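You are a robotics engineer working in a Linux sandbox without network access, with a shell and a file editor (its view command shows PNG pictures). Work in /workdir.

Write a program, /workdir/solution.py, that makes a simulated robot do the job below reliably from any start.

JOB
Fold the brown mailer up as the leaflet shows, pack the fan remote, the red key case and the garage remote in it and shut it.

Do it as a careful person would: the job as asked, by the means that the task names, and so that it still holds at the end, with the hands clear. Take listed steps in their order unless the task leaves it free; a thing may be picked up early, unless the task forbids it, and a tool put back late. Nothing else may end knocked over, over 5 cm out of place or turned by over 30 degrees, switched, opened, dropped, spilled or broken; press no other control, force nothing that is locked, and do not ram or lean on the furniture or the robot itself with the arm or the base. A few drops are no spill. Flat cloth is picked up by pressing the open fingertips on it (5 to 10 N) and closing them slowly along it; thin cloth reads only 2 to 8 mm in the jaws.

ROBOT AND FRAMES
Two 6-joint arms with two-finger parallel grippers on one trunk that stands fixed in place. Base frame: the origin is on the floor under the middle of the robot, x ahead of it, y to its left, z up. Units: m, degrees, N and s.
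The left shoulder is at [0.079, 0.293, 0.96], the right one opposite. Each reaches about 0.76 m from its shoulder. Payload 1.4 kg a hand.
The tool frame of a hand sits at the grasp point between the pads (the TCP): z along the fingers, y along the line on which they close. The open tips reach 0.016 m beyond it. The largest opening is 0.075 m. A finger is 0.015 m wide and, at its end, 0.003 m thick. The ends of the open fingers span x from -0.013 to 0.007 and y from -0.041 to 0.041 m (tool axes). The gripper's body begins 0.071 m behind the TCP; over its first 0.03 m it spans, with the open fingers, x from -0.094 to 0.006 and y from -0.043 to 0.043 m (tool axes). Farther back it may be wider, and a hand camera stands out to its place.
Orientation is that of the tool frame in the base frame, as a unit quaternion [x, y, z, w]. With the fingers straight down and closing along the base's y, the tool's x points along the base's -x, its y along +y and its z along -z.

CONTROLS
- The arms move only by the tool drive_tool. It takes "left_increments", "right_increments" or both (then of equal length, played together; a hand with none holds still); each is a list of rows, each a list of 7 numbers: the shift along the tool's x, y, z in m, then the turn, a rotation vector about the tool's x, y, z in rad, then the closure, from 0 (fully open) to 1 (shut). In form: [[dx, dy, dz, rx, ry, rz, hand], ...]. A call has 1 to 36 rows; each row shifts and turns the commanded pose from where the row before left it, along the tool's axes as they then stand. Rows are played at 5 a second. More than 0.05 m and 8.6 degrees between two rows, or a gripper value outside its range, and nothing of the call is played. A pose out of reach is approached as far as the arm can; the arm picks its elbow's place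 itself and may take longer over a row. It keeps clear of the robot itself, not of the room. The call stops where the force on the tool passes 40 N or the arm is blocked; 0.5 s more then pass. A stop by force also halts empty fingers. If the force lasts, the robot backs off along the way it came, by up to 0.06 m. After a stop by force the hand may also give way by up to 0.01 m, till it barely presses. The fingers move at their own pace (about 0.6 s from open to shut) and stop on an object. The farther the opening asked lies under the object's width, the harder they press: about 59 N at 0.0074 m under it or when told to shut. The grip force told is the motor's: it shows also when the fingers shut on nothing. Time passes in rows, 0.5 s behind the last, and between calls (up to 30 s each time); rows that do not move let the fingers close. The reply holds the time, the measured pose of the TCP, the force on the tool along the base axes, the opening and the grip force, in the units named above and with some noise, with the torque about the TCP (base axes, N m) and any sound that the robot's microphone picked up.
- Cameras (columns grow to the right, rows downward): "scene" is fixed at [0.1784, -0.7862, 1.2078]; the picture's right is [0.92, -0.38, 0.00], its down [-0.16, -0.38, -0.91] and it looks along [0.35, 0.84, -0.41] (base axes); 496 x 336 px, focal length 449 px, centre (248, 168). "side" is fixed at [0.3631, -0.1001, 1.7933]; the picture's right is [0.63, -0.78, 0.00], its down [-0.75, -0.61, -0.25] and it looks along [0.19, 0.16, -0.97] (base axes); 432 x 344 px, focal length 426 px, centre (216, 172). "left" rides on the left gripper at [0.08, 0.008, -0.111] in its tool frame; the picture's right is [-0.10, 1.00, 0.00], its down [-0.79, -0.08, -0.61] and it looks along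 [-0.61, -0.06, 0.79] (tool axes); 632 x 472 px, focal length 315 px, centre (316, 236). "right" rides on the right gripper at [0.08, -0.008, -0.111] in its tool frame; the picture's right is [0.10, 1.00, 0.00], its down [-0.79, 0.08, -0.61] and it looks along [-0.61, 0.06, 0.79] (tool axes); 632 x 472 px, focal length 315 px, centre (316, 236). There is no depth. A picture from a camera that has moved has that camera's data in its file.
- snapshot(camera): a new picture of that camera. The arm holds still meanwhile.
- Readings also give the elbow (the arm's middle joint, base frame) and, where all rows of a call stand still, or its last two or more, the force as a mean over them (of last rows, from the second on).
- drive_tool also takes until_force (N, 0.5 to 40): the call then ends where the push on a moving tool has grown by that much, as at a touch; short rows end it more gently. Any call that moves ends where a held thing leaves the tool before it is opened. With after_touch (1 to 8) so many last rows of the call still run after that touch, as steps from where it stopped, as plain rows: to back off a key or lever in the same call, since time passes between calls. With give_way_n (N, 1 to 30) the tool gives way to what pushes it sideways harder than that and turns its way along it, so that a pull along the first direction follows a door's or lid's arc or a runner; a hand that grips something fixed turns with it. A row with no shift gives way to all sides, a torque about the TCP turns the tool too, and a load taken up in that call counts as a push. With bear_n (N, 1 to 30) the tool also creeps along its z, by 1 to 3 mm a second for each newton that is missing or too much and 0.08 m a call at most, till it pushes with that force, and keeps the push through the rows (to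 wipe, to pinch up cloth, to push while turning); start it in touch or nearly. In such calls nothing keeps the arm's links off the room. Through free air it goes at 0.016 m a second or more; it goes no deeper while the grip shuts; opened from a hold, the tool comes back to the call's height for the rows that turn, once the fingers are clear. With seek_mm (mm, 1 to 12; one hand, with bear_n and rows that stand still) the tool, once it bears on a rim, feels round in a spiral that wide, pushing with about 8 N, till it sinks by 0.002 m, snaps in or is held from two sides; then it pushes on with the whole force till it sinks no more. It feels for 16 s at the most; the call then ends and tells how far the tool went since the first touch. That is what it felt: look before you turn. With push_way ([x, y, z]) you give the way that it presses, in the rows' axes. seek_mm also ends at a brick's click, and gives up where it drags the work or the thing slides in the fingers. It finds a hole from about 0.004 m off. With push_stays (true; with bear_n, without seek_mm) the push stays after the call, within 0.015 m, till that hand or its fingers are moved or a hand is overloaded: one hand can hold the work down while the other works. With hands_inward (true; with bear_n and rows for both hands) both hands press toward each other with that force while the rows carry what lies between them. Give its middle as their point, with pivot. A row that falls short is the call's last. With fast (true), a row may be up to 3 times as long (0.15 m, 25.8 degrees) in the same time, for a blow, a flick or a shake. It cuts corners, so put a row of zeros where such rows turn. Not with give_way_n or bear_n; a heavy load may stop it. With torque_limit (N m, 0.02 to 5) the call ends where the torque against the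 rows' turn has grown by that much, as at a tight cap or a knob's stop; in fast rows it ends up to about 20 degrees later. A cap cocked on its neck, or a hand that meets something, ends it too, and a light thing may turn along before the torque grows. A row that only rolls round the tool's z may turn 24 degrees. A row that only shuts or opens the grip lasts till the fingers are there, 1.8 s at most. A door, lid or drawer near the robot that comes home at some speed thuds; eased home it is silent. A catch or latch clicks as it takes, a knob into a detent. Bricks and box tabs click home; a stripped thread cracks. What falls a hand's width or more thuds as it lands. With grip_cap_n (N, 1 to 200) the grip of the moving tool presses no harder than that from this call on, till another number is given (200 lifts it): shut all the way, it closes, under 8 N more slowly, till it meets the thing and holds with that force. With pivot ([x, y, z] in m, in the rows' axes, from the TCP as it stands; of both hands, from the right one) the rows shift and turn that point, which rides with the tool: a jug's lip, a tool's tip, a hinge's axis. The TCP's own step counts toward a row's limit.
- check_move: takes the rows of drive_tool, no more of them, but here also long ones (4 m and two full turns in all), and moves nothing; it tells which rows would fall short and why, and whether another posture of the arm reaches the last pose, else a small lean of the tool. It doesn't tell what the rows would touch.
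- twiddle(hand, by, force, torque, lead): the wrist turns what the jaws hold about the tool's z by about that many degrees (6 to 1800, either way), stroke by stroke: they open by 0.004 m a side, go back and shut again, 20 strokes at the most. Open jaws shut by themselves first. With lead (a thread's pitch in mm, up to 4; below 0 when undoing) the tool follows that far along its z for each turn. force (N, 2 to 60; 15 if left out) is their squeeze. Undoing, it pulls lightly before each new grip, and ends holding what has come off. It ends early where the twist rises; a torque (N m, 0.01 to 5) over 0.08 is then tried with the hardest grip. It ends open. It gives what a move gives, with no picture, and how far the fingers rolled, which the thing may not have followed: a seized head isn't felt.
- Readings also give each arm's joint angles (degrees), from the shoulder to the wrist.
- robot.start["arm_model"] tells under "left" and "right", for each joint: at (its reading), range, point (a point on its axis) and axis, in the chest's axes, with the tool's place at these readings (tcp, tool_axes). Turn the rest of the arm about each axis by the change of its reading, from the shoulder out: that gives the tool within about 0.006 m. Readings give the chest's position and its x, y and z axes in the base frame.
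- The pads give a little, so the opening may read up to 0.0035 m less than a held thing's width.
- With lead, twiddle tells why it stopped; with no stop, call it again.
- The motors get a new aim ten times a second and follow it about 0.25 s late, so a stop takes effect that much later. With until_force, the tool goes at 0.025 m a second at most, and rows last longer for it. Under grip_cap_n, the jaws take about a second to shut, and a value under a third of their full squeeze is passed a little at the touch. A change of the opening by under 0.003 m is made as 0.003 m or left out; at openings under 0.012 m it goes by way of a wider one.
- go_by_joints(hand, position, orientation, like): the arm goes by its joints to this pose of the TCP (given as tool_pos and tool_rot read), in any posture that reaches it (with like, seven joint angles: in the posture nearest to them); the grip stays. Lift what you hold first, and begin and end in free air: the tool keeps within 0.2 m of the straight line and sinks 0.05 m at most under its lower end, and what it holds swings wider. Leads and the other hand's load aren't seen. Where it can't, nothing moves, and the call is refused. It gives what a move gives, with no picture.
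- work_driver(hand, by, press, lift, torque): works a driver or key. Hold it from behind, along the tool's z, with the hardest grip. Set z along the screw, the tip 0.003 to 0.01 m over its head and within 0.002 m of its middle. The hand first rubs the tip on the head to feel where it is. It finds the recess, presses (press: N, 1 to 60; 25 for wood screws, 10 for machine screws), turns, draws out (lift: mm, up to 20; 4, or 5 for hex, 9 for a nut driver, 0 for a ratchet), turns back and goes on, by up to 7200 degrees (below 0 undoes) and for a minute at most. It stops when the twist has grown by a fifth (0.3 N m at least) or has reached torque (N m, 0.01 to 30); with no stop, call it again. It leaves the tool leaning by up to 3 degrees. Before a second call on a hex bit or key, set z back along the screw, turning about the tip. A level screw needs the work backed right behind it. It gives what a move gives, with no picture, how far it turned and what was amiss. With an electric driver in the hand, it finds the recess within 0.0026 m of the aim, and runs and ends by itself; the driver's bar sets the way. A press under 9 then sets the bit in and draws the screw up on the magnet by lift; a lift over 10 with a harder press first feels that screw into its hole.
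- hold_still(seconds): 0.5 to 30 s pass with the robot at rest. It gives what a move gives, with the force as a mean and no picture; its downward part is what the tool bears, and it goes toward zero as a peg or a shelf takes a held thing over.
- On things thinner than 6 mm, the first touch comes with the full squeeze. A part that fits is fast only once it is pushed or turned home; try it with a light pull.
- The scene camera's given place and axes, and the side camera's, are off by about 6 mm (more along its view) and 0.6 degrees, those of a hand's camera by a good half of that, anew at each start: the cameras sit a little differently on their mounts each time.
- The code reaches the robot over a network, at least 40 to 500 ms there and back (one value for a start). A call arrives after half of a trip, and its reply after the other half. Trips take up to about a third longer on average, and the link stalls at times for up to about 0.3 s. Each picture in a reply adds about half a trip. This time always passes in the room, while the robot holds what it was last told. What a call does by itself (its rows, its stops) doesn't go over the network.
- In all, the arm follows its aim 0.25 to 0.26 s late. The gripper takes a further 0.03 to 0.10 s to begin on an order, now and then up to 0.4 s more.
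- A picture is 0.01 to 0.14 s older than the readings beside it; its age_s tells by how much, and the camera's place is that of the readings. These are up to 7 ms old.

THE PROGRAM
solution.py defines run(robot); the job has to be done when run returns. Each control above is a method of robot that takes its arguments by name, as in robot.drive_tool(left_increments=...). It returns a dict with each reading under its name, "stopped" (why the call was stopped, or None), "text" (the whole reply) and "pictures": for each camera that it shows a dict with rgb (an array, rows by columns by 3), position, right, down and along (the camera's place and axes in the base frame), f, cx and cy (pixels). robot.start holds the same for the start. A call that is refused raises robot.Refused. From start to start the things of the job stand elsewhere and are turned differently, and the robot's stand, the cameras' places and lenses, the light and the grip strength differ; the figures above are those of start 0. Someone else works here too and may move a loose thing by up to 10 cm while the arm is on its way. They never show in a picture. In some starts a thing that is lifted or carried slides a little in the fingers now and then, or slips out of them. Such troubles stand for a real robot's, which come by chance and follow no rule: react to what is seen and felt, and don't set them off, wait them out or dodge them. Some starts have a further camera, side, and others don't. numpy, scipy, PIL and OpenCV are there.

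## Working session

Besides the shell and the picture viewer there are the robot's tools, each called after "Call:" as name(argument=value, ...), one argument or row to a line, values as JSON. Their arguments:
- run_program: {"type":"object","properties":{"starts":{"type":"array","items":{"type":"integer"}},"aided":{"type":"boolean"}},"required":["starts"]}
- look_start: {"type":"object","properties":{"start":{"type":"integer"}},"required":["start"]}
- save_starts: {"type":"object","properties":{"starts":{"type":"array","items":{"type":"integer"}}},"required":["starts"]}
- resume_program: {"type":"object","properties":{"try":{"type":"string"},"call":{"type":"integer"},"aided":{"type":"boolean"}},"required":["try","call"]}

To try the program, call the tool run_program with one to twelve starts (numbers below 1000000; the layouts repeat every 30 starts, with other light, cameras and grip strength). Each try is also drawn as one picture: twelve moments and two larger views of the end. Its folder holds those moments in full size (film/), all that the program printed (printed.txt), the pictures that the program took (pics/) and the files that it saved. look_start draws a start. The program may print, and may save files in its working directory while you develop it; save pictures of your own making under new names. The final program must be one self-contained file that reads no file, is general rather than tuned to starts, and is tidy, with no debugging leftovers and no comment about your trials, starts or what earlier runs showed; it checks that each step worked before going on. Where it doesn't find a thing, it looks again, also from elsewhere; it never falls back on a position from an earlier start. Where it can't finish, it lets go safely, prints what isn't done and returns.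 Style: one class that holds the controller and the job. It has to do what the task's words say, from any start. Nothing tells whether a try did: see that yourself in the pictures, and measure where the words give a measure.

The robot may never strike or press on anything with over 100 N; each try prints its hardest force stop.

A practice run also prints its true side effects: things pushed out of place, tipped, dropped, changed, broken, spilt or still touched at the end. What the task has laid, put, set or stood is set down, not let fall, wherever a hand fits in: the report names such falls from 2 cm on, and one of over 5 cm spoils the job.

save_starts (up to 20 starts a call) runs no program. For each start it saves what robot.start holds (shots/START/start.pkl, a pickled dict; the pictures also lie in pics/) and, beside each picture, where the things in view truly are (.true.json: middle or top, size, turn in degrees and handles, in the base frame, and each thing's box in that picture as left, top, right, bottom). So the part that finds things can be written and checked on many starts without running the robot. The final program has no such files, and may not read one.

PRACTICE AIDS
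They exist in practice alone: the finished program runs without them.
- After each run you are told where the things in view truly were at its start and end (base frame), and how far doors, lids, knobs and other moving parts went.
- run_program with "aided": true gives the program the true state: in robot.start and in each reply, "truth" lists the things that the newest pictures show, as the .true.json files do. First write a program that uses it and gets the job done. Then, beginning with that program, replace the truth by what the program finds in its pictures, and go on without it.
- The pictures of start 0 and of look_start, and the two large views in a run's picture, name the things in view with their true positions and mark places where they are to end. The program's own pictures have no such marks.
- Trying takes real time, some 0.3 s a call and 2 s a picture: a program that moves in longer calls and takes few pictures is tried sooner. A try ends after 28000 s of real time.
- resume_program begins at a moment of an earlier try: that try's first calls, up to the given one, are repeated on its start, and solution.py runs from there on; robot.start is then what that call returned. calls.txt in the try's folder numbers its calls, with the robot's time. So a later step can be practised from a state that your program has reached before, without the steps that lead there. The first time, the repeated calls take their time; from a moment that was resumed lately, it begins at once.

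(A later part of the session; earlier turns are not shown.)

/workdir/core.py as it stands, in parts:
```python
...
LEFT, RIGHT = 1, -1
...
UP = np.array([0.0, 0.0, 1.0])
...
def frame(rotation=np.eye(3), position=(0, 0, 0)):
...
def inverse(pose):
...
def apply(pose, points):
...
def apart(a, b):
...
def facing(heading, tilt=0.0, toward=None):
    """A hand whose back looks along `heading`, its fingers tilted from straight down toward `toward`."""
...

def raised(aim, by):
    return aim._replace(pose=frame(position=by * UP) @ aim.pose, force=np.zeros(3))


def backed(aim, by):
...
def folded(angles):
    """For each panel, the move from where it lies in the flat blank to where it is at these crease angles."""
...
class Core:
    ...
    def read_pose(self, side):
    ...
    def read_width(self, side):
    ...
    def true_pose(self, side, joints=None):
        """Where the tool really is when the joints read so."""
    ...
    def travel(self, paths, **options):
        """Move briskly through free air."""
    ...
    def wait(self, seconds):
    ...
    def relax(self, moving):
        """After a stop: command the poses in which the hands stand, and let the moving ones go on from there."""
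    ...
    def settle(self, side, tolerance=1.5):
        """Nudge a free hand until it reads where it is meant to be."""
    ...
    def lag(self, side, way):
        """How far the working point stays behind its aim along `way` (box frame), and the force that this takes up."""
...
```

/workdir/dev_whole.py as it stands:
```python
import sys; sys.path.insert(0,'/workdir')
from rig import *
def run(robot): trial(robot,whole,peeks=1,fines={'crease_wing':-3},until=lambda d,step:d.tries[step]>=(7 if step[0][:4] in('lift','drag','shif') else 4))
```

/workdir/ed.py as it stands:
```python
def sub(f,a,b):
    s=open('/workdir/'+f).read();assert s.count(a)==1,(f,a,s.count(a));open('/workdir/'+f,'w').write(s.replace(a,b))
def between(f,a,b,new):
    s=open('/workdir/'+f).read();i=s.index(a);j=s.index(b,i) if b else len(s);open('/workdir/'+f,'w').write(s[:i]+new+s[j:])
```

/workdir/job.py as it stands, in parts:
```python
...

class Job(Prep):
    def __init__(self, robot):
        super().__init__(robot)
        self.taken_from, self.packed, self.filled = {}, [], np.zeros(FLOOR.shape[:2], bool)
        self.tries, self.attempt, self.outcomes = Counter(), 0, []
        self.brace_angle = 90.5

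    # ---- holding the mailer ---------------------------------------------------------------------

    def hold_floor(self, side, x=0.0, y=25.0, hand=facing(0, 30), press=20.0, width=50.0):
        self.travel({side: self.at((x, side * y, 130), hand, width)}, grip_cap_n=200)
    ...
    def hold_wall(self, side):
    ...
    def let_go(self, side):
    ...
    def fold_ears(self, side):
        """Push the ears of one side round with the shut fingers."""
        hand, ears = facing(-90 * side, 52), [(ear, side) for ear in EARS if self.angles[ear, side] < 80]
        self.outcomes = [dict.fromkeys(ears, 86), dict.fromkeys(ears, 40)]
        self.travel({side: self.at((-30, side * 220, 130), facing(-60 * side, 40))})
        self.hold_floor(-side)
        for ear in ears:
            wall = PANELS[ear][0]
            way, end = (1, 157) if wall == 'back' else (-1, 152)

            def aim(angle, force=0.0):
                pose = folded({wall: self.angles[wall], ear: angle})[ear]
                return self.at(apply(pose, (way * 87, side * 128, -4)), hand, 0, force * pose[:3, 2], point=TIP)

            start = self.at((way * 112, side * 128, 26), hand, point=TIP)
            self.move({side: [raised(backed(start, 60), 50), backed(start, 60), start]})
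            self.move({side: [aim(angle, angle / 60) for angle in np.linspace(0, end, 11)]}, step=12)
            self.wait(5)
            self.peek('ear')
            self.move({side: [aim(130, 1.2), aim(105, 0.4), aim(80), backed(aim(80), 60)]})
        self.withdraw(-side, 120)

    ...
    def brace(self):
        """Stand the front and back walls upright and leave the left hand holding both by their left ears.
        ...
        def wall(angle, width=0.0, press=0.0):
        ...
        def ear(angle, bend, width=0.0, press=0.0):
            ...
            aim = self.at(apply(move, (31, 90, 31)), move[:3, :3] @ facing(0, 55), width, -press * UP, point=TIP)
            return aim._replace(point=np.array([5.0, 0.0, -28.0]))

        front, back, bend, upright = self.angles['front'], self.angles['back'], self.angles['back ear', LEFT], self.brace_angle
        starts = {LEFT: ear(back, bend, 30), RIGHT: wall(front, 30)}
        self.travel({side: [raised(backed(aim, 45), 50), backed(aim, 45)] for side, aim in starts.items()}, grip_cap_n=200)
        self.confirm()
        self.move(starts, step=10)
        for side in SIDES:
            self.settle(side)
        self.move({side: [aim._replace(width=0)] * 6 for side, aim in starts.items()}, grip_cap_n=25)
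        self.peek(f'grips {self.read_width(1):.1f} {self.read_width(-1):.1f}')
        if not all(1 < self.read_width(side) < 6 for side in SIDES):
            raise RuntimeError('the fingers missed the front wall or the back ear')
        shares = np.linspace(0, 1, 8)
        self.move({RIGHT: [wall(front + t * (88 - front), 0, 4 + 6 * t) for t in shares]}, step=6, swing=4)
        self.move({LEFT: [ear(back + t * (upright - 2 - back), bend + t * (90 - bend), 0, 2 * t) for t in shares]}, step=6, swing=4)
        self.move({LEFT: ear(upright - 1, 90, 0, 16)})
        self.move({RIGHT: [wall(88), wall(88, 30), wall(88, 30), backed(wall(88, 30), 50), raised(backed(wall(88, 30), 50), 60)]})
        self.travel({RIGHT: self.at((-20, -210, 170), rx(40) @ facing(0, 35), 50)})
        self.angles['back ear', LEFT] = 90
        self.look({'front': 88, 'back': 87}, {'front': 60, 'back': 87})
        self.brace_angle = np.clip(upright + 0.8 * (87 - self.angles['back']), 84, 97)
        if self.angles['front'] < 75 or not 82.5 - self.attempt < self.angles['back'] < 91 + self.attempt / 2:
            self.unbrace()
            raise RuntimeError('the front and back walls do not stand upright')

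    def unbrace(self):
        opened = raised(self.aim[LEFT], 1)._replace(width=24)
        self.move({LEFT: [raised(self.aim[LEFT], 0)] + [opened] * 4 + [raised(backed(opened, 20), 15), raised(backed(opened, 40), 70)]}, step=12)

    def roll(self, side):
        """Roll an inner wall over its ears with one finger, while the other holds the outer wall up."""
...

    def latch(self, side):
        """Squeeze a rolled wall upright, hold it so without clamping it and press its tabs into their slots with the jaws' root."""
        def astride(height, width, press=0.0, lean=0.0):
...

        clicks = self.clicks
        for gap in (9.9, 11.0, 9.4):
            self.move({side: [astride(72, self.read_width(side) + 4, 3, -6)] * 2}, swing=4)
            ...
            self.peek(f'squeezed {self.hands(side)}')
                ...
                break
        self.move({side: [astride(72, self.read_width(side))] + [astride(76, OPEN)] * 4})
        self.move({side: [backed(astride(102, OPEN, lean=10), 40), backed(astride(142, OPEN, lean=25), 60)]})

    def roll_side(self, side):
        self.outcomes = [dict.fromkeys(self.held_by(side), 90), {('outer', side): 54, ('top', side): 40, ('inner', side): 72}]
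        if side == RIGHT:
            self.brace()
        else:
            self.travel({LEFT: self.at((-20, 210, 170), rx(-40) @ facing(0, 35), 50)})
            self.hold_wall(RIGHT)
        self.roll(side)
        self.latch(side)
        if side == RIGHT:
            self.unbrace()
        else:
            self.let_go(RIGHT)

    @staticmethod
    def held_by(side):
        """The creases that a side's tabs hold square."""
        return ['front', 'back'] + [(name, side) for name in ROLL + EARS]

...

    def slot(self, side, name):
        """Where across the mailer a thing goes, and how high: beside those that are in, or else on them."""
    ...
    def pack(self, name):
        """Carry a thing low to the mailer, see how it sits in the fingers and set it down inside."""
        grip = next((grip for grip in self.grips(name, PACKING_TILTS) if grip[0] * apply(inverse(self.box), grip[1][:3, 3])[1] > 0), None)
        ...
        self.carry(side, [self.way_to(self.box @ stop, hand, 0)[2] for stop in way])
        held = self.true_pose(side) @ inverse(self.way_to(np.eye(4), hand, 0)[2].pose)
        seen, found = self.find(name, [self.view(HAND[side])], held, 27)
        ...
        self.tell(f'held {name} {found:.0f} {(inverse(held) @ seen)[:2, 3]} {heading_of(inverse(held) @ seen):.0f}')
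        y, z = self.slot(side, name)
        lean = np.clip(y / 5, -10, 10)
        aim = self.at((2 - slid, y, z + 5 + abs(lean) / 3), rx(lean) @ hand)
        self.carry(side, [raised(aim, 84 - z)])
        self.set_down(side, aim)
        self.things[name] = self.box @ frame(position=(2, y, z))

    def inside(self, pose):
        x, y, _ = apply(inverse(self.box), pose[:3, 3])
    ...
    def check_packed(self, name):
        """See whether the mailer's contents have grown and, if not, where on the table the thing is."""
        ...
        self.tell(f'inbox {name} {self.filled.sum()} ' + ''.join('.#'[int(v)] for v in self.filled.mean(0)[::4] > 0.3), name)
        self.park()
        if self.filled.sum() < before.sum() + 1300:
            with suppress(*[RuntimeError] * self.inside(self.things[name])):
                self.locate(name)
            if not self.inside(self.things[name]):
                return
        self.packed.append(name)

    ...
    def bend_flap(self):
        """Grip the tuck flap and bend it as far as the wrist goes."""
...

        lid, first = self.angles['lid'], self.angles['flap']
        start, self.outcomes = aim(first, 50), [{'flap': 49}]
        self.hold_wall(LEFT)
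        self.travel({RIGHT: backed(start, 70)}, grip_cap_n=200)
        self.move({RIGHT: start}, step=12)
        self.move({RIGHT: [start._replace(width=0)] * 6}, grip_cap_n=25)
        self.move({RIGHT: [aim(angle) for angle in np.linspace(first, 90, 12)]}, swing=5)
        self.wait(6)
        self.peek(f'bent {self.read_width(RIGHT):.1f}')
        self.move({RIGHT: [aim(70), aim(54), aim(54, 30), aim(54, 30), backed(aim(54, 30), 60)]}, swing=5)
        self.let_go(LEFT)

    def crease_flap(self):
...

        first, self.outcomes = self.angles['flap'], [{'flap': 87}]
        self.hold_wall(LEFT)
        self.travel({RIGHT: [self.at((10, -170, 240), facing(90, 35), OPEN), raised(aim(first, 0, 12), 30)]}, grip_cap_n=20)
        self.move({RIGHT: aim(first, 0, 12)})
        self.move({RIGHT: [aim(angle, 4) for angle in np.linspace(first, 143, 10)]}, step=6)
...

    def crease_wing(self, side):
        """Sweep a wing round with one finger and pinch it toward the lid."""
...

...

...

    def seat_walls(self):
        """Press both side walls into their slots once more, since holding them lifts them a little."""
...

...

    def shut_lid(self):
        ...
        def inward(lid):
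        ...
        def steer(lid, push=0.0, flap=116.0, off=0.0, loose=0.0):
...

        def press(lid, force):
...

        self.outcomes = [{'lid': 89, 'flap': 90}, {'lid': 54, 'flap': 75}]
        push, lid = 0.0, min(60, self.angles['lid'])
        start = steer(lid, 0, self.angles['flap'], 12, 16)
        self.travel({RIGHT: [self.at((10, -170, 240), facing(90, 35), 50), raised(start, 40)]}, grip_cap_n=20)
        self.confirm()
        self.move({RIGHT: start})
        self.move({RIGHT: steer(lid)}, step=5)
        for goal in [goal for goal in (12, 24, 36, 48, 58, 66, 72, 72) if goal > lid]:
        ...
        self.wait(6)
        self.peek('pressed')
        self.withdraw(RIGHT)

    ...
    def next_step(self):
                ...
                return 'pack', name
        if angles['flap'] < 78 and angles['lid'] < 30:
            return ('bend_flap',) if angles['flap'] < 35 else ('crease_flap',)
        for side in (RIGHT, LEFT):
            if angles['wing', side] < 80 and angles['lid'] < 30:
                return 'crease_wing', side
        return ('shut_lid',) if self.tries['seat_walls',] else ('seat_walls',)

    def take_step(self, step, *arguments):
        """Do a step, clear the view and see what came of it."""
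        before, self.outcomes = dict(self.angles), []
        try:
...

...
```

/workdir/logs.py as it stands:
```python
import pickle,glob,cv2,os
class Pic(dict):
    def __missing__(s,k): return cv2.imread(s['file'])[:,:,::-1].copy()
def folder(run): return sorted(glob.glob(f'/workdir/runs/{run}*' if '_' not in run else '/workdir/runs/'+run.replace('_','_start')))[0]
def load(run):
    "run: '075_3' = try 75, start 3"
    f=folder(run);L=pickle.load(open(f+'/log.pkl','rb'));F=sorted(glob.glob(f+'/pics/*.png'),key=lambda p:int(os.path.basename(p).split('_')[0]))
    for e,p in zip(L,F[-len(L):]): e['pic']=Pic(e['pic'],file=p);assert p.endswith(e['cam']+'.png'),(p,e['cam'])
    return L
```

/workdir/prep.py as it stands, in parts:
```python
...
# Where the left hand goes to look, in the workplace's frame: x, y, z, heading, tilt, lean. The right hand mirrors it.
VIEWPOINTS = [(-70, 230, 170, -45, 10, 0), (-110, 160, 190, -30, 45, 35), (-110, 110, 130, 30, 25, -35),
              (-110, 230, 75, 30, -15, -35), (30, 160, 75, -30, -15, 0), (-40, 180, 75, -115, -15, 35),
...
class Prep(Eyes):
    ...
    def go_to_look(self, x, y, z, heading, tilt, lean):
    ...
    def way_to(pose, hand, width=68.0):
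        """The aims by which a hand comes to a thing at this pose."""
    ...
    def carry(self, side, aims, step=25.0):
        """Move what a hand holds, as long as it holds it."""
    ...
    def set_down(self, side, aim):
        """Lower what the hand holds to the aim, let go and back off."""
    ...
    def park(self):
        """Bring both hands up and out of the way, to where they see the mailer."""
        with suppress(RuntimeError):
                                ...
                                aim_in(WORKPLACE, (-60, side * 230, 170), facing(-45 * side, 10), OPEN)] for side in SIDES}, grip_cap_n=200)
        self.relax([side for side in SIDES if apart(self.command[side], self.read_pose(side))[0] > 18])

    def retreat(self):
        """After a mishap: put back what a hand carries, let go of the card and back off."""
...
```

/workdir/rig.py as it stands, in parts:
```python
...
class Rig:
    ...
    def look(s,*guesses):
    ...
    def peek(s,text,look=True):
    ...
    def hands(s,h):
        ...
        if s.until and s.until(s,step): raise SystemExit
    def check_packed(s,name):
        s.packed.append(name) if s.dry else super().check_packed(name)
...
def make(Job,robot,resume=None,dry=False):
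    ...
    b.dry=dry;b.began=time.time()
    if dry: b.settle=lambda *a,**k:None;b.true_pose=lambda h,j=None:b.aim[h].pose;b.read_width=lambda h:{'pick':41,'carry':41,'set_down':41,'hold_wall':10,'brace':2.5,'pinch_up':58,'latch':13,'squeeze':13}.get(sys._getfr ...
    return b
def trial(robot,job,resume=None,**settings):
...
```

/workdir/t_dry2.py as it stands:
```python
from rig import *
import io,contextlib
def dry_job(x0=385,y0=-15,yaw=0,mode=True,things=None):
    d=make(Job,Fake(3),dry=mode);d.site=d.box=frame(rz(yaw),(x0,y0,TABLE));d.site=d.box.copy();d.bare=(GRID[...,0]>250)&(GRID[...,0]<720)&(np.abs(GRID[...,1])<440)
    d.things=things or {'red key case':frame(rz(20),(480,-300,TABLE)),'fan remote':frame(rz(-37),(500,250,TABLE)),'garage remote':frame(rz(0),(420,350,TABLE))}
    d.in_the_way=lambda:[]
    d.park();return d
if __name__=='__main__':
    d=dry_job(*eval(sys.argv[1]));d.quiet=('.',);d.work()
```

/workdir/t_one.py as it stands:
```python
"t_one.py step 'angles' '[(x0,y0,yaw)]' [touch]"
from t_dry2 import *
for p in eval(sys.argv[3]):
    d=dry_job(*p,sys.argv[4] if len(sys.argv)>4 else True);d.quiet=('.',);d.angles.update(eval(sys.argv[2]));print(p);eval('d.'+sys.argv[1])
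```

```bash
cd /workdir && python - <<'E'
from ed import *
sub('prep.py',"""        self.relax([side for side in SIDES if apart(self.command[side], self.read_pose(side))[0] > 18])
""","")
sub('prep.py','"""Bring both hands up and out of the way, to where they see the mailer."""','"""Bring both hands up and out of the way."""')
sub('prep.py',"VIEWPOINTS = [(-70, 230, 170, -45, 10, 0), (-110, 160","OVERVIEW = (-131, 122, 186, -26, 37, 0)\nVIEWPOINTS = [OVERVIEW, (-70, 230, 170, -45, 10, 0), (-110, 160")
sub('job.py',"""        self.park()
        self.angles = before
        quality = self.look(*self.outcomes, {name: before[name] for outcome in self.outcomes for name in outcome})
        if step == 'roll_side' and self.angles['outer', arguments[0]] > 80 and quality > 120:
""","""        self.park()
        self.go_to_look(*OVERVIEW)
        self.angles = before
        self.look(*self.outcomes, {name: before[name] for outcome in self.outcomes for name in outcome})
        self.park()
        if step == 'roll_side' and self.angles['outer', arguments[0]] > 80 and (self.clicks > clicks or self.tries['latch', arguments[0]] > 1):
""")
sub('job.py',"before, self.outcomes = dict(self.angles), []","before, clicks, self.outcomes = dict(self.angles), self.clicks, []")
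sub('job.py',"self.brace_angle = 90.5","self.brace_angle = 95.0")
between('job.py',"        shares = np.linspace(0, 1, 8)","    def unbrace",'''        shares = np.linspace(0, 1, 8)
        askew = self.askew
        self.move({RIGHT: [wall(front + t * (88 - front), 0, 4 + 6 * t) for t in shares]}, step=6, swing=4)
        self.move({LEFT: [ear(back + t * (upright - 2 - back), bend + t * (askew - bend), 0, 2 * t) for t in shares]}, step=6, swing=4)
        self.move({LEFT: ear(upright - 1, askew, 0, 16)})
        self.move({RIGHT: [wall(88), wall(88, 30), wall(88, 30), backed(wall(88, 30), 50), raised(backed(wall(88, 30), 50), 60)]})
        self.travel({RIGHT: self.at((20, -215, 190), facing(85, 30), OPEN, point=TIP)})
        self.angles['back ear', LEFT] = askew
        self.look({'front': 88, 'back': 88}, {'front': 60, 'back': 88})
        if self.angles['front'] > 75:
            self.brace_angle = np.clip(upright + 0.7 * (self.angles['front'] - self.angles['back']), 89, 101)
        if self.angles['front'] < 82 - self.attempt or self.angles['back'] < 85.5 - self.attempt / 2:
            self.unbrace()
            raise RuntimeError('the front and back walls do not stand upright')

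''')
sub('job.py',"class Job(Prep):\n","class Job(Prep):\n    askew = 85\n")
between('job.py',"    def roll_side(","    @staticmethod",'''    def roll_side(self, side):
        home = dict.fromkeys(self.held_by(side), 90)
        self.outcomes = [home, {**home, 'front': 83, 'back': 83}, {('outer', side): 54, ('top', side): 40, ('inner', side): 72}]
        standing = self.angles['outer', side] > 80
        if side == RIGHT:
            self.brace()
        self.travel({side: self.at((-20, side * 210, 170), rx(-40 * side) @ facing(0, 35), 50)})
        if side == LEFT:
            self.hold_wall(RIGHT)
        if not standing:
            self.roll(side)
        self.latch(side, standing)
        if side == RIGHT:
            self.unbrace()
        else:
            self.let_go(RIGHT)

''')
sub('job.py',"def latch(self, side):","def latch(self, side, again):")
sub('job.py',"""        clicks = self.clicks
        for gap""","""        clicks, away = self.clicks, [astride(76, OPEN), backed(astride(102, OPEN, lean=10), 40), backed(astride(142, OPEN, lean=25), 60)]
        if again:
            self.tries['latch', side] += 1
            self.move({side: away[::-1]}, step=15)
        for gap""")
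sub('job.py',"""        self.move({side: [astride(72, self.read_width(side))] + [astride(76, OPEN)] * 4})
        self.move({side: [backed(astride(102, OPEN, lean=10), 40), backed(astride(142, OPEN, lean=25), 60)]})
""","""        self.move({side: [astride(72, self.read_width(side))] + away[:1] * 3 + away})
""")
between('job.py','        held = self.true_pose(side) @ inverse(self.way_to(np.eye(4)',"        self.things[name] = self.box @ frame(position=(2, y, z))",'''        y, z = self.slot(side, name)
        lean = np.clip(y / 5, -10, 10)
        middle, back = (self.at((x, y, z + 5 + abs(lean) / 3), rx(lean) @ hand) for x in (1, 9))
        self.carry(side, [raised(middle, 84 - z)])
        self.settle(side)
        self.carry(side, [raised(middle, 30)], 12)
        self.set_down(side, back)
''')
sub('job.py',"frame(position=(2, y, z))","frame(position=(9, y, z))")
sub('job.py','"""Carry a thing low to the mailer, see how it sits in the fingers and set it down inside."""','"""Carry a thing low to the mailer and set it down inside, clear of where the flap will come."""')
between('job.py',"    def crease_wing(","    def seat_walls",'''    def bend_wing(self, side):
        """Grip a wing and turn it square, which spares the lid the push that a finger would give it."""
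        def aim(angle, width=0.0):
            move = folded({'back': 90, 'lid': lid, ('wing', side): angle})['wing', side] @ inverse(folded({'back': 90})['lid'])
            return self.at(apply(move, (59, side * 103, 125)), move[:3, :3] @ facing(-90 * side, 58), width, point=TIP)

        lid, first = self.angles['lid'], self.angles['wing', side]
        self.move({side: [backed(aim(first, 50), 70), aim(first, 50)]}, step=15)
        self.settle(side)
        self.move({side: [aim(first)] * 6}, grip_cap_n=25)
        if not 1 < self.read_width(side) < 6:
            raise RuntimeError('the fingers missed the wing')
        self.move({side: [aim(angle) for angle in np.linspace(first, 103, 14)]}, swing=5)
        self.wait(5)
        self.peek(f'bent {self.hands(side)}')
        self.move({side: [aim(80), aim(58), aim(58, 36), aim(58, 36), backed(aim(58, 36), 60)]}, swing=5)
        self.angles['wing', side] = 52.0

    def crease_wing(self, side):
        """Sweep a bent wing round with one finger and pinch it toward the lid."""
        def aim(angle, force=0.0, off=0.0):
            pose = folded({'back': 90, name: angle})[name]
            tip = apply(pose, (179, side * np.interp(angle, [60, 120], [122, 116]), -2.5 - off))
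            width = min(60, 60 - tip[0] + np.interp(angle, [60, 110], [30, 0]))
            return self.at(tip, facing(-90 * side, np.interp(angle, [0, 100], [56, 69])), width, force * pose[:3, 2], -side)

        name, self.outcomes = ('wing', side), [{('wing', side): 89}, {('wing', side): 50}]
        self.hold_wall(-side)
        self.travel({side: self.at((10, side * 220, 200), facing(-90 * side, 50), 50)}, grip_cap_n=200)
        if self.angles[name] < 45:
            self.bend_wing(side)
        first = self.angles[name]
        self.move({side: [backed(aim(first, 0, 20), 40), aim(first, 0, 20)]}, grip_cap_n=20)
        self.move({side: [aim(angle, 2) for angle in np.linspace(first, 154, 12)]}, step=8)
        self.wait(6)
        self.peek(f'wing {self.read_width(side):.1f}')
        self.move({side: [aim(125, 1), aim(105), aim(85, 0, 8), backed(aim(85, 0, 8), 70)]})
        self.let_go(-side)

''')
sub('job.py',"""        if angles['flap'] < 78 and angles['lid'] < 30:
            return ('bend_flap',) if angles['flap'] < 35 else ('crease_flap',)
        for side in (RIGHT, LEFT):
            if angles['wing', side] < 80 and angles['lid'] < 30:
                return 'crease_wing', side
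""","""        for side in SIDES:
            if angles['wing', side] < 80 and angles['lid'] < 30:
                return 'crease_wing', side
        if angles['flap'] < 78 and angles['lid'] < 30:
            return ('crease_flap',)
""")
sub('job.py',"""        start, self.outcomes = aim(first, 50), [{'flap': 49}]
        self.hold_wall(LEFT)
        self.travel({RIGHT: backed(start, 70)}, grip_cap_n=200)
        self.move({RIGHT: start}, step=12)
        self.move({RIGHT: [start._replace(width=0)] * 6}, grip_cap_n=25)
""","""        self.travel({RIGHT: backed(aim(first, 50), 70)})
        self.move({RIGHT: aim(first, 50)}, step=12)
        self.settle(RIGHT)
        self.move({RIGHT: [aim(first)] * 6}, grip_cap_n=25)
        if not 1 < self.read_width(RIGHT) < 6:
            raise RuntimeError('the fingers missed the flap')
""")
sub('job.py',"""backed(aim(54, 30), 60)]}, swing=5)
        self.let_go(LEFT)
""","""backed(aim(54, 30), 60), raised(backed(aim(54, 30), 70), 30)]}, swing=5)
        self.angles['flap'] = 48.0
""")
sub('job.py',"""        self.peek(f'bent {self.read_width(RIGHT):.1f}')
""","""        self.peek(f'bent {self.hands(RIGHT)}')
        if self.read_width(RIGHT) < 1:
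            raise RuntimeError('the flap slipped out of the fingers')
""")
sub('job.py',"""        first, self.outcomes = self.angles['flap'], [{'flap': 87}]
        self.hold_wall(LEFT)
        self.travel({RIGHT: [self.at((10, -170, 240), facing(90, 35), OPEN), raised(aim(first, 0, 12), 30)]}, grip_cap_n=20)
""","""        self.outcomes = [{'flap': 87}, {'flap': 45}]
        self.hold_wall(LEFT)
        self.travel({RIGHT: self.at((10, -170, 240), facing(90, 35), OPEN)}, grip_cap_n=200)
        if self.angles['flap'] < 35:
            self.bend_flap()
        first = self.angles['flap']
        self.travel({RIGHT: raised(aim(first, 0, 12), 30)}, grip_cap_n=20)
""")
sub('rig.py',"'brace':2.5,","'brace':2.5,'retreat':24,")
E
A="{'front':60,'back':60,('outer',-1):54,('inner',-1):22,('front ear',-1):96,('back ear',-1):92,('front ear',1):90,('back ear',1):88,('outer',1):54,('inner',1):22}"; python t_one.py "brace() or print('unbrace') or d.unbrace() or print('retreat') or d.retreat() or print('park') or d.park() or d.go_to_look(*OVERVIEW) or d.park()" "$A" "[(410,-15,0)]" touch;python t_one.py "brace()" "$A" "[(397,-15,0),(402,-20,4),(402,-20,-4),(425,-15,0)]"
SQ="**{k:90 for s in SIDES for k in Job.held_by(s)}"
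python t_one.py "crease_wing(1) or d.park() or d.crease_wing(-1)" "{$SQ}" "[(410,-15,0),(395,-35,6),(395,5,-6),(426,-30,-6),(426,0,6)]";  python t_one.py "crease_flap()" "{$SQ,('wing',1):88,('wing',-1):88}" "[(410,-15,0)]" touch;  python t_one.py "crease_wing(-1)" "{$SQ,('wing',1):88}" "[(410,-15,0)]" touch
```

```text
(410, -15, 0)
  WARN 4 touch l LBE -2 fing-1; touch r FW -1 fing-1
  WARN 5 touch l LBE -2 fing-1; touch r FW -1 fing-1
  WARN 6 touch l LBE -2 fing-1; touch l LI -1 plate
  WARN 7 touch l LBE -1 fing-1; touch l LI -0 plate
  WARN 8 touch l LBE -1 fing-1; touch l LI -0 plate; touch r FW -0 fing+1
  WARN 9 touch l LBE -1 fing-1; touch l LI -0 plate
unbrace
  WARN 10 touch l LBE -1 fing-1; touch l LI -1 plate; touch l LO 2 fing+1
retreat
park
(397, -15, 0)
(402, -20, 4)
(402, -20, -4)
(425, -15, 0)
(410, -15, 0)
(395, -35, 6)
(395, 5, -6)
(426, -30, -6)
(426, 0, 6)
(410, -15, 0)
  WARN 4 touch l LFE -1 fing-1; touch l LO 1 fing+1; touch l LT -1 fing-1; touch l LI 2 fing-1
  WARN 5 touch l LFE -1 fing-1; touch l LO 1 fing+1; touch l LT -1 fing-1; touch l LI 2 fing-1
  WARN 6 touch l LFE -1 fing-1; touch l LO 1 fing+1; touch l LT -1 fing-1; touch l LI 2 fing-1
  WARN 7 touch l LFE -1 fing-1; touch l LO 1 fing+1; touch l LT -1 fing-1; touch l LI 2 fing-1
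  WARN 8 touch l LFE -1 fing-1; touch l LO 1 fing+1; touch l LT -1 fing-1; touch l LI 2 fing-1; touch r TF -1 fing-1
  WARN 9 touch l LFE -1 fing-1; touch l LO 1 fing+1; touch l LT -1 fing-1; touch l LI 2 fing-1; touch r TF -1 fing-1; touch r LID 2 fing+1
  WARN 11 touch l LFE -1 fing-1; touch l LO 1 fing+1; touch l LT -1 fing-1; touch l LI 2 fing-1; touch r LID 3 fing+1; touch r TF -1 fing-1
  WARN 12 touch l LFE -1 fing-1; touch l LO 1 fing+1; touch l LT -1 fing-1; touch l LI 2 fing-1
  WARN 13 touch l LFE -1 fing-1; touch l LO 1 fing+1; touch l LT -1 fing-1; touch l LI 2 fing-1
  WARN 14 touch l LFE -1 fing-1; touch l LO 1 fing+1; touch l LT -1 fing-1; touch l LI 2 fing-1; touch r TF -1 fing+1; touch r LID 1 fing-1
  WARN 16 touch l LFE -1 fing-1; touch l LO 1 fing+1; touch l LT -1 fing-1; touch l LI 2 fing-1; touch r LID 1 fing-1; touch r TF -1 fing+1
  WARN 17 touch l LFE -1 fing-1; touch l LO 1 fing+1; touch l LT -1 fing-1; touch l LI 2 fing-1
  WARN 18 touch l LFE -1 fing-1; touch l LO 1 fing+1; touch l LT -1 fing-1; touch l LI 2 fing-1
(410, -15, 0)
  WARN 4 touch l LFE -1 fing-1; touch l LO 1 fing+1; touch l LT -1 fing-1; touch l LI 2 fing-1
  WARN 5 touch l LFE -1 fing-1; touch l LO 1 fing+1; touch l LT -1 fing-1; touch l LI 2 fing-1
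  WARN 6 touch l LFE -1 fing-1; touch l LO 1 fing+1; touch l LT -1 fing-1; touch l LI 2 fing-1
  WARN 7 touch l LFE -1 fing-1; touch l LO 1 fing+1; touch l LT -1 fing-1; touch l LI 2 fing-1; touch r RW -1 fing-1
  WARN 8 touch l LFE -1 fing-1; touch l LO 1 fing+1; touch l LT -1 fing-1; touch l LI 2 fing-1; touch r RW -1 fing-1
  WARN 10 touch l LFE -1 fing-1; touch l LO 1 fing+1; touch l LT -1 fing-1; touch l LI 2 fing-1
  WARN 11 touch l LFE -1 fing-1; touch l LO 1 fing+1; touch l LT -1 fing-1; touch l LI 2 fing-1
  WARN 12 touch l LFE -1 fing-1; touch l LO 1 fing+1; touch l LT -1 fing-1; touch l LI 2 fing-1; touch r RW -1 fing+1; touch r LID 1 fing-1; touch r TF 1 fing-1
  WARN 14 touch l LFE -1 fing-1; touch l LO 1 fing+1; touch l LT -1 fing-1; touch l LI 2 fing-1; touch r LID 1 fing-1; touch r RW -1 fing+1
  WARN 15 touch l LFE -1 fing-1; touch l LO 1 fing+1; touch l LT -1 fing-1; touch l LI 2 fing-1
```

```bash
cd /workdir && cat > solution.py <<'E'
import sys; sys.path.insert(0,'/workdir')
from rig import *
def job(d):
    def ref(t):
        d.park();d.go_to_look(*OVERVIEW);d.park();print(t,[(d.command[h]-d.read_pose(h))[:3,3] for h in SIDES])
    ref('ref');ref('ref')
    for i in range(3):
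        d.travel({h:d.at((60+30*i,h*260,140),facing(0,40),30) for h in SIDES});a=[d.read_pose(h) for h in SIDES];t=d.robot.t;d.relax(SIDES);print('relax',d.robot.t-t,[(d.read_pose(h)-p)[:3,3] for h,p in zip(SIDES,a)])
    ref('after');ref('after')
    for askew in (85,95,82,98):
        d.askew=askew;d.brace_angle=95.;print('ASKEW',askew)
        try: d.brace();print(d.hands(LEFT));d.unbrace()
        except RuntimeError as e: print(e);d.retreat()
        d.park();d.go_to_look(*OVERVIEW);d.look({'front':60,'back':60,('outer',1):50,('back ear',1):88});d.park()
def run(robot): trial(robot,job,resume=('095_start5','15'),peeks=0)
E
```

```text
(no output)
```

Call:
resume_program(
  try="095_start5",
  call=341,
  aided=true,
)

```text
start 5: the program ran to its end; ended at 731 s after 124 calls; force stops 0; side effects: none; picture: runs/096_start5/film.png
truly, at the start (base frame, m): brown mailer middle [0.387, -0.088, 0.741], turned -112.0 degrees; fan remote middle [0.568, 0.229, 0.748], turned -137.0 degrees; brown mailer inside top [0.391, -0.09, 0.743], turned -112.0 degrees; red key case middle [0.405, -0.42, 0.748], turned -159.0 degrees; garage remote middle [0.333, 0.183, 0.748], turned -112.0 degrees; brown mailer right outer wall middle [0.34, -0.204, 0.741], turned to -0.0 degrees (shut 90.0, open 0.0); brown mailer right wall top middle [0.327, -0.236, 0.741], turned to 0.0 degrees (shut 90.0, open 0.0); brown mailer left front ear middle [0.349, 0.053, 0.741], turned to -0.0 degrees (shut 90.0, open 0.0); brown mailer right inner wall middle [0.314, -0.268, 0.741], turned to 0.0 degrees (shut 90.0, open 0.0); brown mailer right front ear middle [0.261, -0.162, 0.741], turned to -0.0 degrees (shut 90.0, open 0.0); brown mailer right back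 ear middle [0.426, -0.23, 0.741], turned to 0.0 degrees (shut 90.0, open 0.0); brown mailer left wall top middle [0.448, 0.06, 0.741], turned to 0.0 degrees (shut 90.0, open 0.0); brown mailer left outer wall middle [0.435, 0.027, 0.741], turned to -0.0 degrees (shut 90.0, open 0.0); brown mailer left inner wall middle [0.461, 0.091, 0.741], turned to 0.0 degrees (shut 90.0, open 0.0); brown mailer front wall middle [0.304, -0.054, 0.741], turned to 0.0 degrees (shut 90.0, open 0.0); brown mailer back wall middle [0.471, -0.123, 0.741], turned to -0.0 degrees (shut 90.0, open 0.0)
truly, at the end (base frame, m): brown mailer middle [0.419, -0.023, 0.741], turned -86.0 degrees; fan remote middle [0.568, 0.229, 0.748], turned -137.0 degrees; brown mailer inside top [0.423, -0.023, 0.743], turned -86.0 degrees; red key case middle [0.405, -0.42, 0.748], turned -159.0 degrees; garage remote middle [0.476, 0.305, 0.748], turned -88.0 degrees; brown mailer right inner wall middle [0.429, -0.169, 0.826], turned to 21.4 degrees (shut 90.0, open 0.0); brown mailer left inner wall middle [0.408, 0.144, 0.807], turned to 20.9 degrees (shut 90.0, open 0.0); brown mailer right wall top middle [0.429, -0.158, 0.793], turned to 1.3 degrees (shut 90.0, open 0.0); brown mailer right front ear middle [0.374, -0.112, 0.781], turned to 99.2 degrees (shut 90.0, open 0.0); brown mailer left wall top middle [0.409, 0.124, 0.78], turned to 1.1 degrees (shut 90.0, open 0.0); brown mailer right outer wall middle [0.427, -0.136, 0.766], turned to 51.2 degrees (shut 90.0, open 0.0); brown mailer left front ear middle [0.362, 0.063, 0.781], turned to 90.2 degrees (shut 90.0, open 0.0); brown mailer left outer wall middle [0.411, 0.096, 0.76], turned to 34.8 degrees (shut 90.0, open 0.0); brown mailer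 right back ear middle [0.478, -0.108, 0.781], turned to 93.4 degrees (shut 90.0, open 0.0); brown mailer left back ear middle [0.465, 0.071, 0.781], turned to 87.8 degrees (shut 90.0, open 0.0); brown mailer front wall middle [0.345, -0.028, 0.769], turned to 60.5 degrees (shut 90.0, open 0.0)
truly, parts that move: brown mailer right outer wall turns from 90 (shut) to 0 (open) degrees: -0 at the start, -0.1 to 95.8 on the way, 51.2 at the end; brown mailer right wall top turns from 90 (shut) to 0 (open) degrees: 0 at the start, -1.5 to 7.4 on the way, 1.3 at the end; brown mailer left front ear turns from 90 (shut) to 0 (open) degrees: -0 at the start, -0 to 154 on the way, 90.2 at the end; brown mailer right inner wall turns from 90 (shut) to 0 (open) degrees: 0 at the start, 0 to 42.4 on the way, 21.4 at the end; brown mailer right front ear turns from 90 (shut) to 0 (open) degrees: -0 at the start, -0 to 169.5 on the way, 99.2 at the end; brown mailer right back ear turns from 90 (shut) to 0 (open) degrees: 0 at the start, -0.7 to 159.5 on the way, 93.4 at the end; brown mailer left wall top turns from 90 (shut) to 0 (open) degrees: 0 at the start, -1.3 to 8.3 on the way, 1.1 at the end; brown mailer left outer wall turns from 90 (shut) to 0 (open) degrees: -0 at the start, -0.3 to 96 on the way, 34.8 at the end
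ok lift_back:2 lift_front:2 | last [('roll_side', -1)]
```

```bash
cd /workdir; cut -c1-200 runs/096*/trace.txt
```

```text
ref [array([3.2, 0. , 1.1]), array([2.6, 0.3, 1.8])]
ref [array([ 3.5, -1.6,  0.6]), array([ 4.1, -1.4,  1.5])]
relax 1.7000000000000455 [array([ 0. , -0.5,  0.1]), array([-0.1,  0.5,  0.2])]
relax 1.7000000000000455 [array([ 0.6, -0.2,  1.1]), array([0.1, 0.5, 0.4])]
relax 1.7000000000000455 [array([ 0.4, -0.4,  0.4]), array([0. , 0.3, 0.4])]
after [array([ 1.4, -0.4, -0.3]), array([ 3.2, -0.7,  1.1])]
after [array([3.7, 0.6, 1.2]), array([ 3.3, -1. ,  0.3])]
ASKEW 85
  WARN 363 STOOD -4 right
  WARN 368 STOOD -3 right
  370 . grips 2.4 2.8
  379 [4] t603 q410 [398. -17.] 0 *FW88 *BW90 LFE90 LBE85 LO32 LI21 RI22(+3) | err [-0.6  0.4] 0.5
l tip[28 92 24] e[-5 0 -8] r[-0 2 -0] F[ 2 -1 14] w2.4 g28 other[ 1 -3 -1]
  386 [8] t615 q663 [397. -16.] 0 *FW60 LFE90 *LBE85 *LO41 LI21 RFE99 RBE94 RO53 RI22 ~BW60 | err [-1.5  0.9] 0.3
ASKEW 95
  395 . grips 2.2 2.6
  WARN 397 HANDS 4 ('w2', 'w2')
  WARN 398 HANDS 10 ('w2', 'w2')
  WARN 399 HANDS -4 ('w2', 'plate')
  ! 399 right hand out of reach, approached as far as the arm can: row 3 (row 3: the arm would meet the other arm; short by 0.008 m and 1.0 degrees)
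a pose was out of reach
  WARN 402 HANDS 11 ('w2', 'plate')
  WARN 403 HANDS 10 ('plate', 'plate')
  409 [16] t648 q667 [409. -19.] 2 *FW60 LFE90 *LBE88 *LO42 LI21 RFE99 RBE93 RO52 RI21 ~BW58 | err [-1.5  0.6] -0.1
ASKEW 82
  421 . grips 2.2 2.5
  430 [24] t677 q430 [410. -19.] 2 *FW89 *BW89 LFE91 LBE82 LO29 LI21 RI21(+4) | err [-0.8 -0.4] 0.3
l tip[27 94 25] e[-5 0 -7] r[-0 1 -0] F[ 2 1 16] w2.3 g28 other[ 1 -1 -3]
  437 [28] t689 q679 [409. -18.] 2 *FW60 LFE90 *LBE82 *LO34 LI21 RFE99 RBE93 RO52 RI21(+3) ~BW60 | err [-1.1  0.9] 0.3
ASKEW 98
  450 . grips 2.4 2.8
  WARN 452 HANDS -1 ('w2', 'w2')
  WARN 453 HANDS 5 ('w2', 'w2')
  WARN 454 HANDS -13 ('w2', 'plate')
  ! 454 right hand out of reach, approached as far as the arm can: row 1 (row 1: the arm would meet the other arm; short by 0.004 m and 1.0 degrees)
a pose was out of reach
  WARN 457 HANDS 4 ('w2', 'plate')
  WARN 458 HANDS 5 ('w2', 'plate')
  464 [36] t726 q687 [421. -19.] 4 *FW60 LFE90 *LBE88 *LO35 LI21 RFE99 RBE93 RO51 RI21 ~BW59 | err [-0.7  0.3] 0.2
== end call 465 t 731.1 real 234
```

```bash
cd /workdir && python zoom.py 096_5 "[4,5,7]" 3 190 "[0,40,70]"
```

```text
(no output)
```

View /workdir/v/a.png

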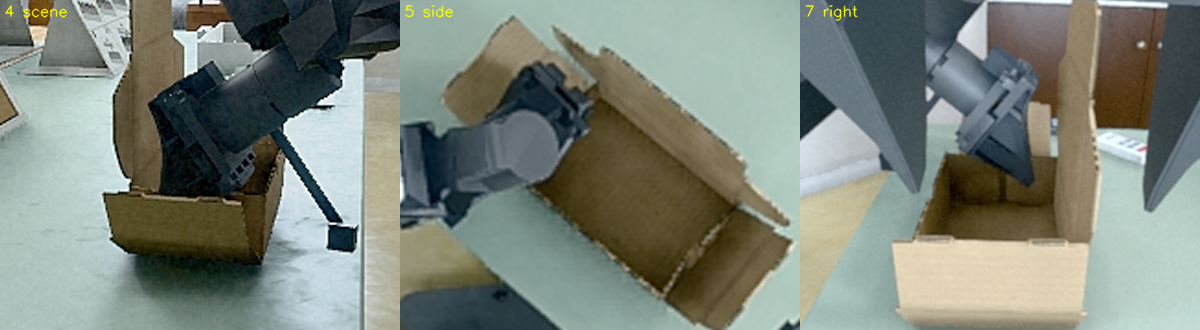

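```bash
cd /workdir && python - <<'E'
from ed import *
sub('job.py',"class Job(Prep):\n    askew = 85\n","class Job(Prep):\n")
sub('job.py',"""        shares = np.linspace(0, 1, 8)
        askew = self.askew
""","""        shares, askew = np.linspace(0, 1, 8), self.brace_bend
""")
sub('job.py',"self.brace_angle = 95.0","self.brace_angle, self.brace_bend = 95.0, 88.5")
sub('job.py',"""89, 101)
""","""89, 101)
        else:
            self.brace_bend = 173.5 - askew
""")
sub('job.py',"""        self.move({RIGHT: [wall(88), wall(88, 30), wall(88, 30), backed(wall(88, 30), 50), raised(backed(wall(88, 30), 50), 60)]})
""","""        self.move({RIGHT: [wall(88)] + [moved(wall(88, 30), (0, -out, up)) for out, up in ((0, 0), (0, 0), (22, 20), (60, 48), (110, 100))]})
""")
sub('core.py',"""def raised(aim, by):
    return aim._replace(pose=frame(position=by * UP) @ aim.pose, force=np.zeros(3))
""","""def moved(aim, by):
    return aim._replace(pose=frame(position=by) @ aim.pose, force=np.zeros(3))


def raised(aim, by):
    return moved(aim, by * UP)
""")
sub('job.py',"way, end = (1, 157) if wall == 'back' else (-1, 152)","way, end = (1, 159 + 2 * side) if wall == 'back' else (-1, 157 + 6 * side)")
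sub('job.py',"""        self.outcomes = [{'lid': 89, 'flap': 90}, {'lid': 54, 'flap': 75}]
        push, lid = 0.0, min(60, self.angles['lid'])
        start = steer(lid, 0, self.angles['flap'], 12, 16)
""","""        self.outcomes = [{'lid': 89, 'flap': 90}, {'lid': 70, 'flap': 103}, {'lid': 54, 'flap': 75}]
        push, lid = 0.0, self.angles['lid']
        tucked = lid > 62 and lid + self.angles['flap'] > 160
        start = raised(press(lid, 0), 10) if tucked else steer(lid, 0, self.angles['flap'], 12, 16)
""")
between('job.py',"        self.move({RIGHT: steer(lid)}, step=5)","        self.wait(6)\n        self.peek('pressed')","""        if not tucked:
            self.move({RIGHT: steer(lid)}, step=5)
            for goal in [goal for goal in (12, 24, 36, 48, 58, 66, 72, 72) if goal > lid]:
                self.move({RIGHT: [steer(angle, push + (angle - lid) / 30) for angle in np.linspace(lid, goal, 4)[1:]]}, step=7)
                push, lid = push + (goal - lid) / 30 + 0.8 * self.lag(RIGHT, inward(goal))[1], goal
                self.peek(f'lid {goal} push {push:.1f} w {self.read_width(RIGHT):.1f}', goal > 50)
            self.move({RIGHT: press(73, push)}, step=7)
        self.move({RIGHT: [press(angle, push + 1) for angle in (80, 85, 90)] + [press(90, min(20, 12 + 4 * self.attempt))] * 3}, step=5)
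""")
sub('job.py',"self.peek('pressed')","self.peek(f'pressed {self.hands(RIGHT)}')")
sub('rig.py',"    def check_packed(s,name):","    def latch(s,*a):\n        super().latch(*a);s.clicks+=bool(s.dry)\n    def check_packed(s,name):")
E
A="{'front':60,'back':60,('outer',-1):54,('inner',-1):22,('front ear',-1):96,('back ear',-1):92,('front ear',1):90,('back ear',1):88,('outer',1):54,('inner',1):22}"; python t_one.py "brace()" "$A" "[(397,-15,0),(402,-20,4),(402,-20,-4),(425,-15,0)]"; python t_dry2.py "(410,-15,0)" | cut -c1-60 | paste - - - | head -20; cp dev_whole.py solution.py
```

```text
(397, -15, 0)
(402, -20, 4)
(402, -20, -4)
(425, -15, 0)
== 01 lift_back call 1 t 0.0 real 0	== 02 raise_back call 15 t 0.0 real 0	== 03 lift_front call 28 t 0.0 real 1
== 04 raise_front call 42 t 0.0 real 1	== 05 fold_ears 1 call 55 t 0.0 real 1	== 06 fold_ears -1 call 71 t 0.0 real 2
== 07 lift_side -1 call 87 t 0.0 real 2	== 08 lift_side 1 call 101 t 0.0 real 2	== 09 raise_side -1 call 115 t 0.0 real 2
== 10 raise_side 1 call 127 t 0.0 real 3	== 11 roll_side -1 call 139 t 0.0 real 3	== 12 roll_side 1 call 192 t 0.0 real 4
== 13 pack red key case call 241 t 0.0 real 6	  242 hover red key case 99 0.0 0.0	== 14 pack fan remote call 256 t 0.0 real 6
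  257 hover fan remote 99 0.0 0.0	== 15 pack garage remote call 271 t 0.0 real 6	  272 hover garage remote 99 0.0 0.0
== 16 crease_wing 1 call 286 t 0.0 real 6	== 17 crease_wing -1 call 304 t 0.0 real 7	== 18 crease_flap call 322 t 0.0 real 7
== 19 seat_walls call 343 t 0.0 real 8	== 20 shut_lid call 349 t 0.0 real 8	
```

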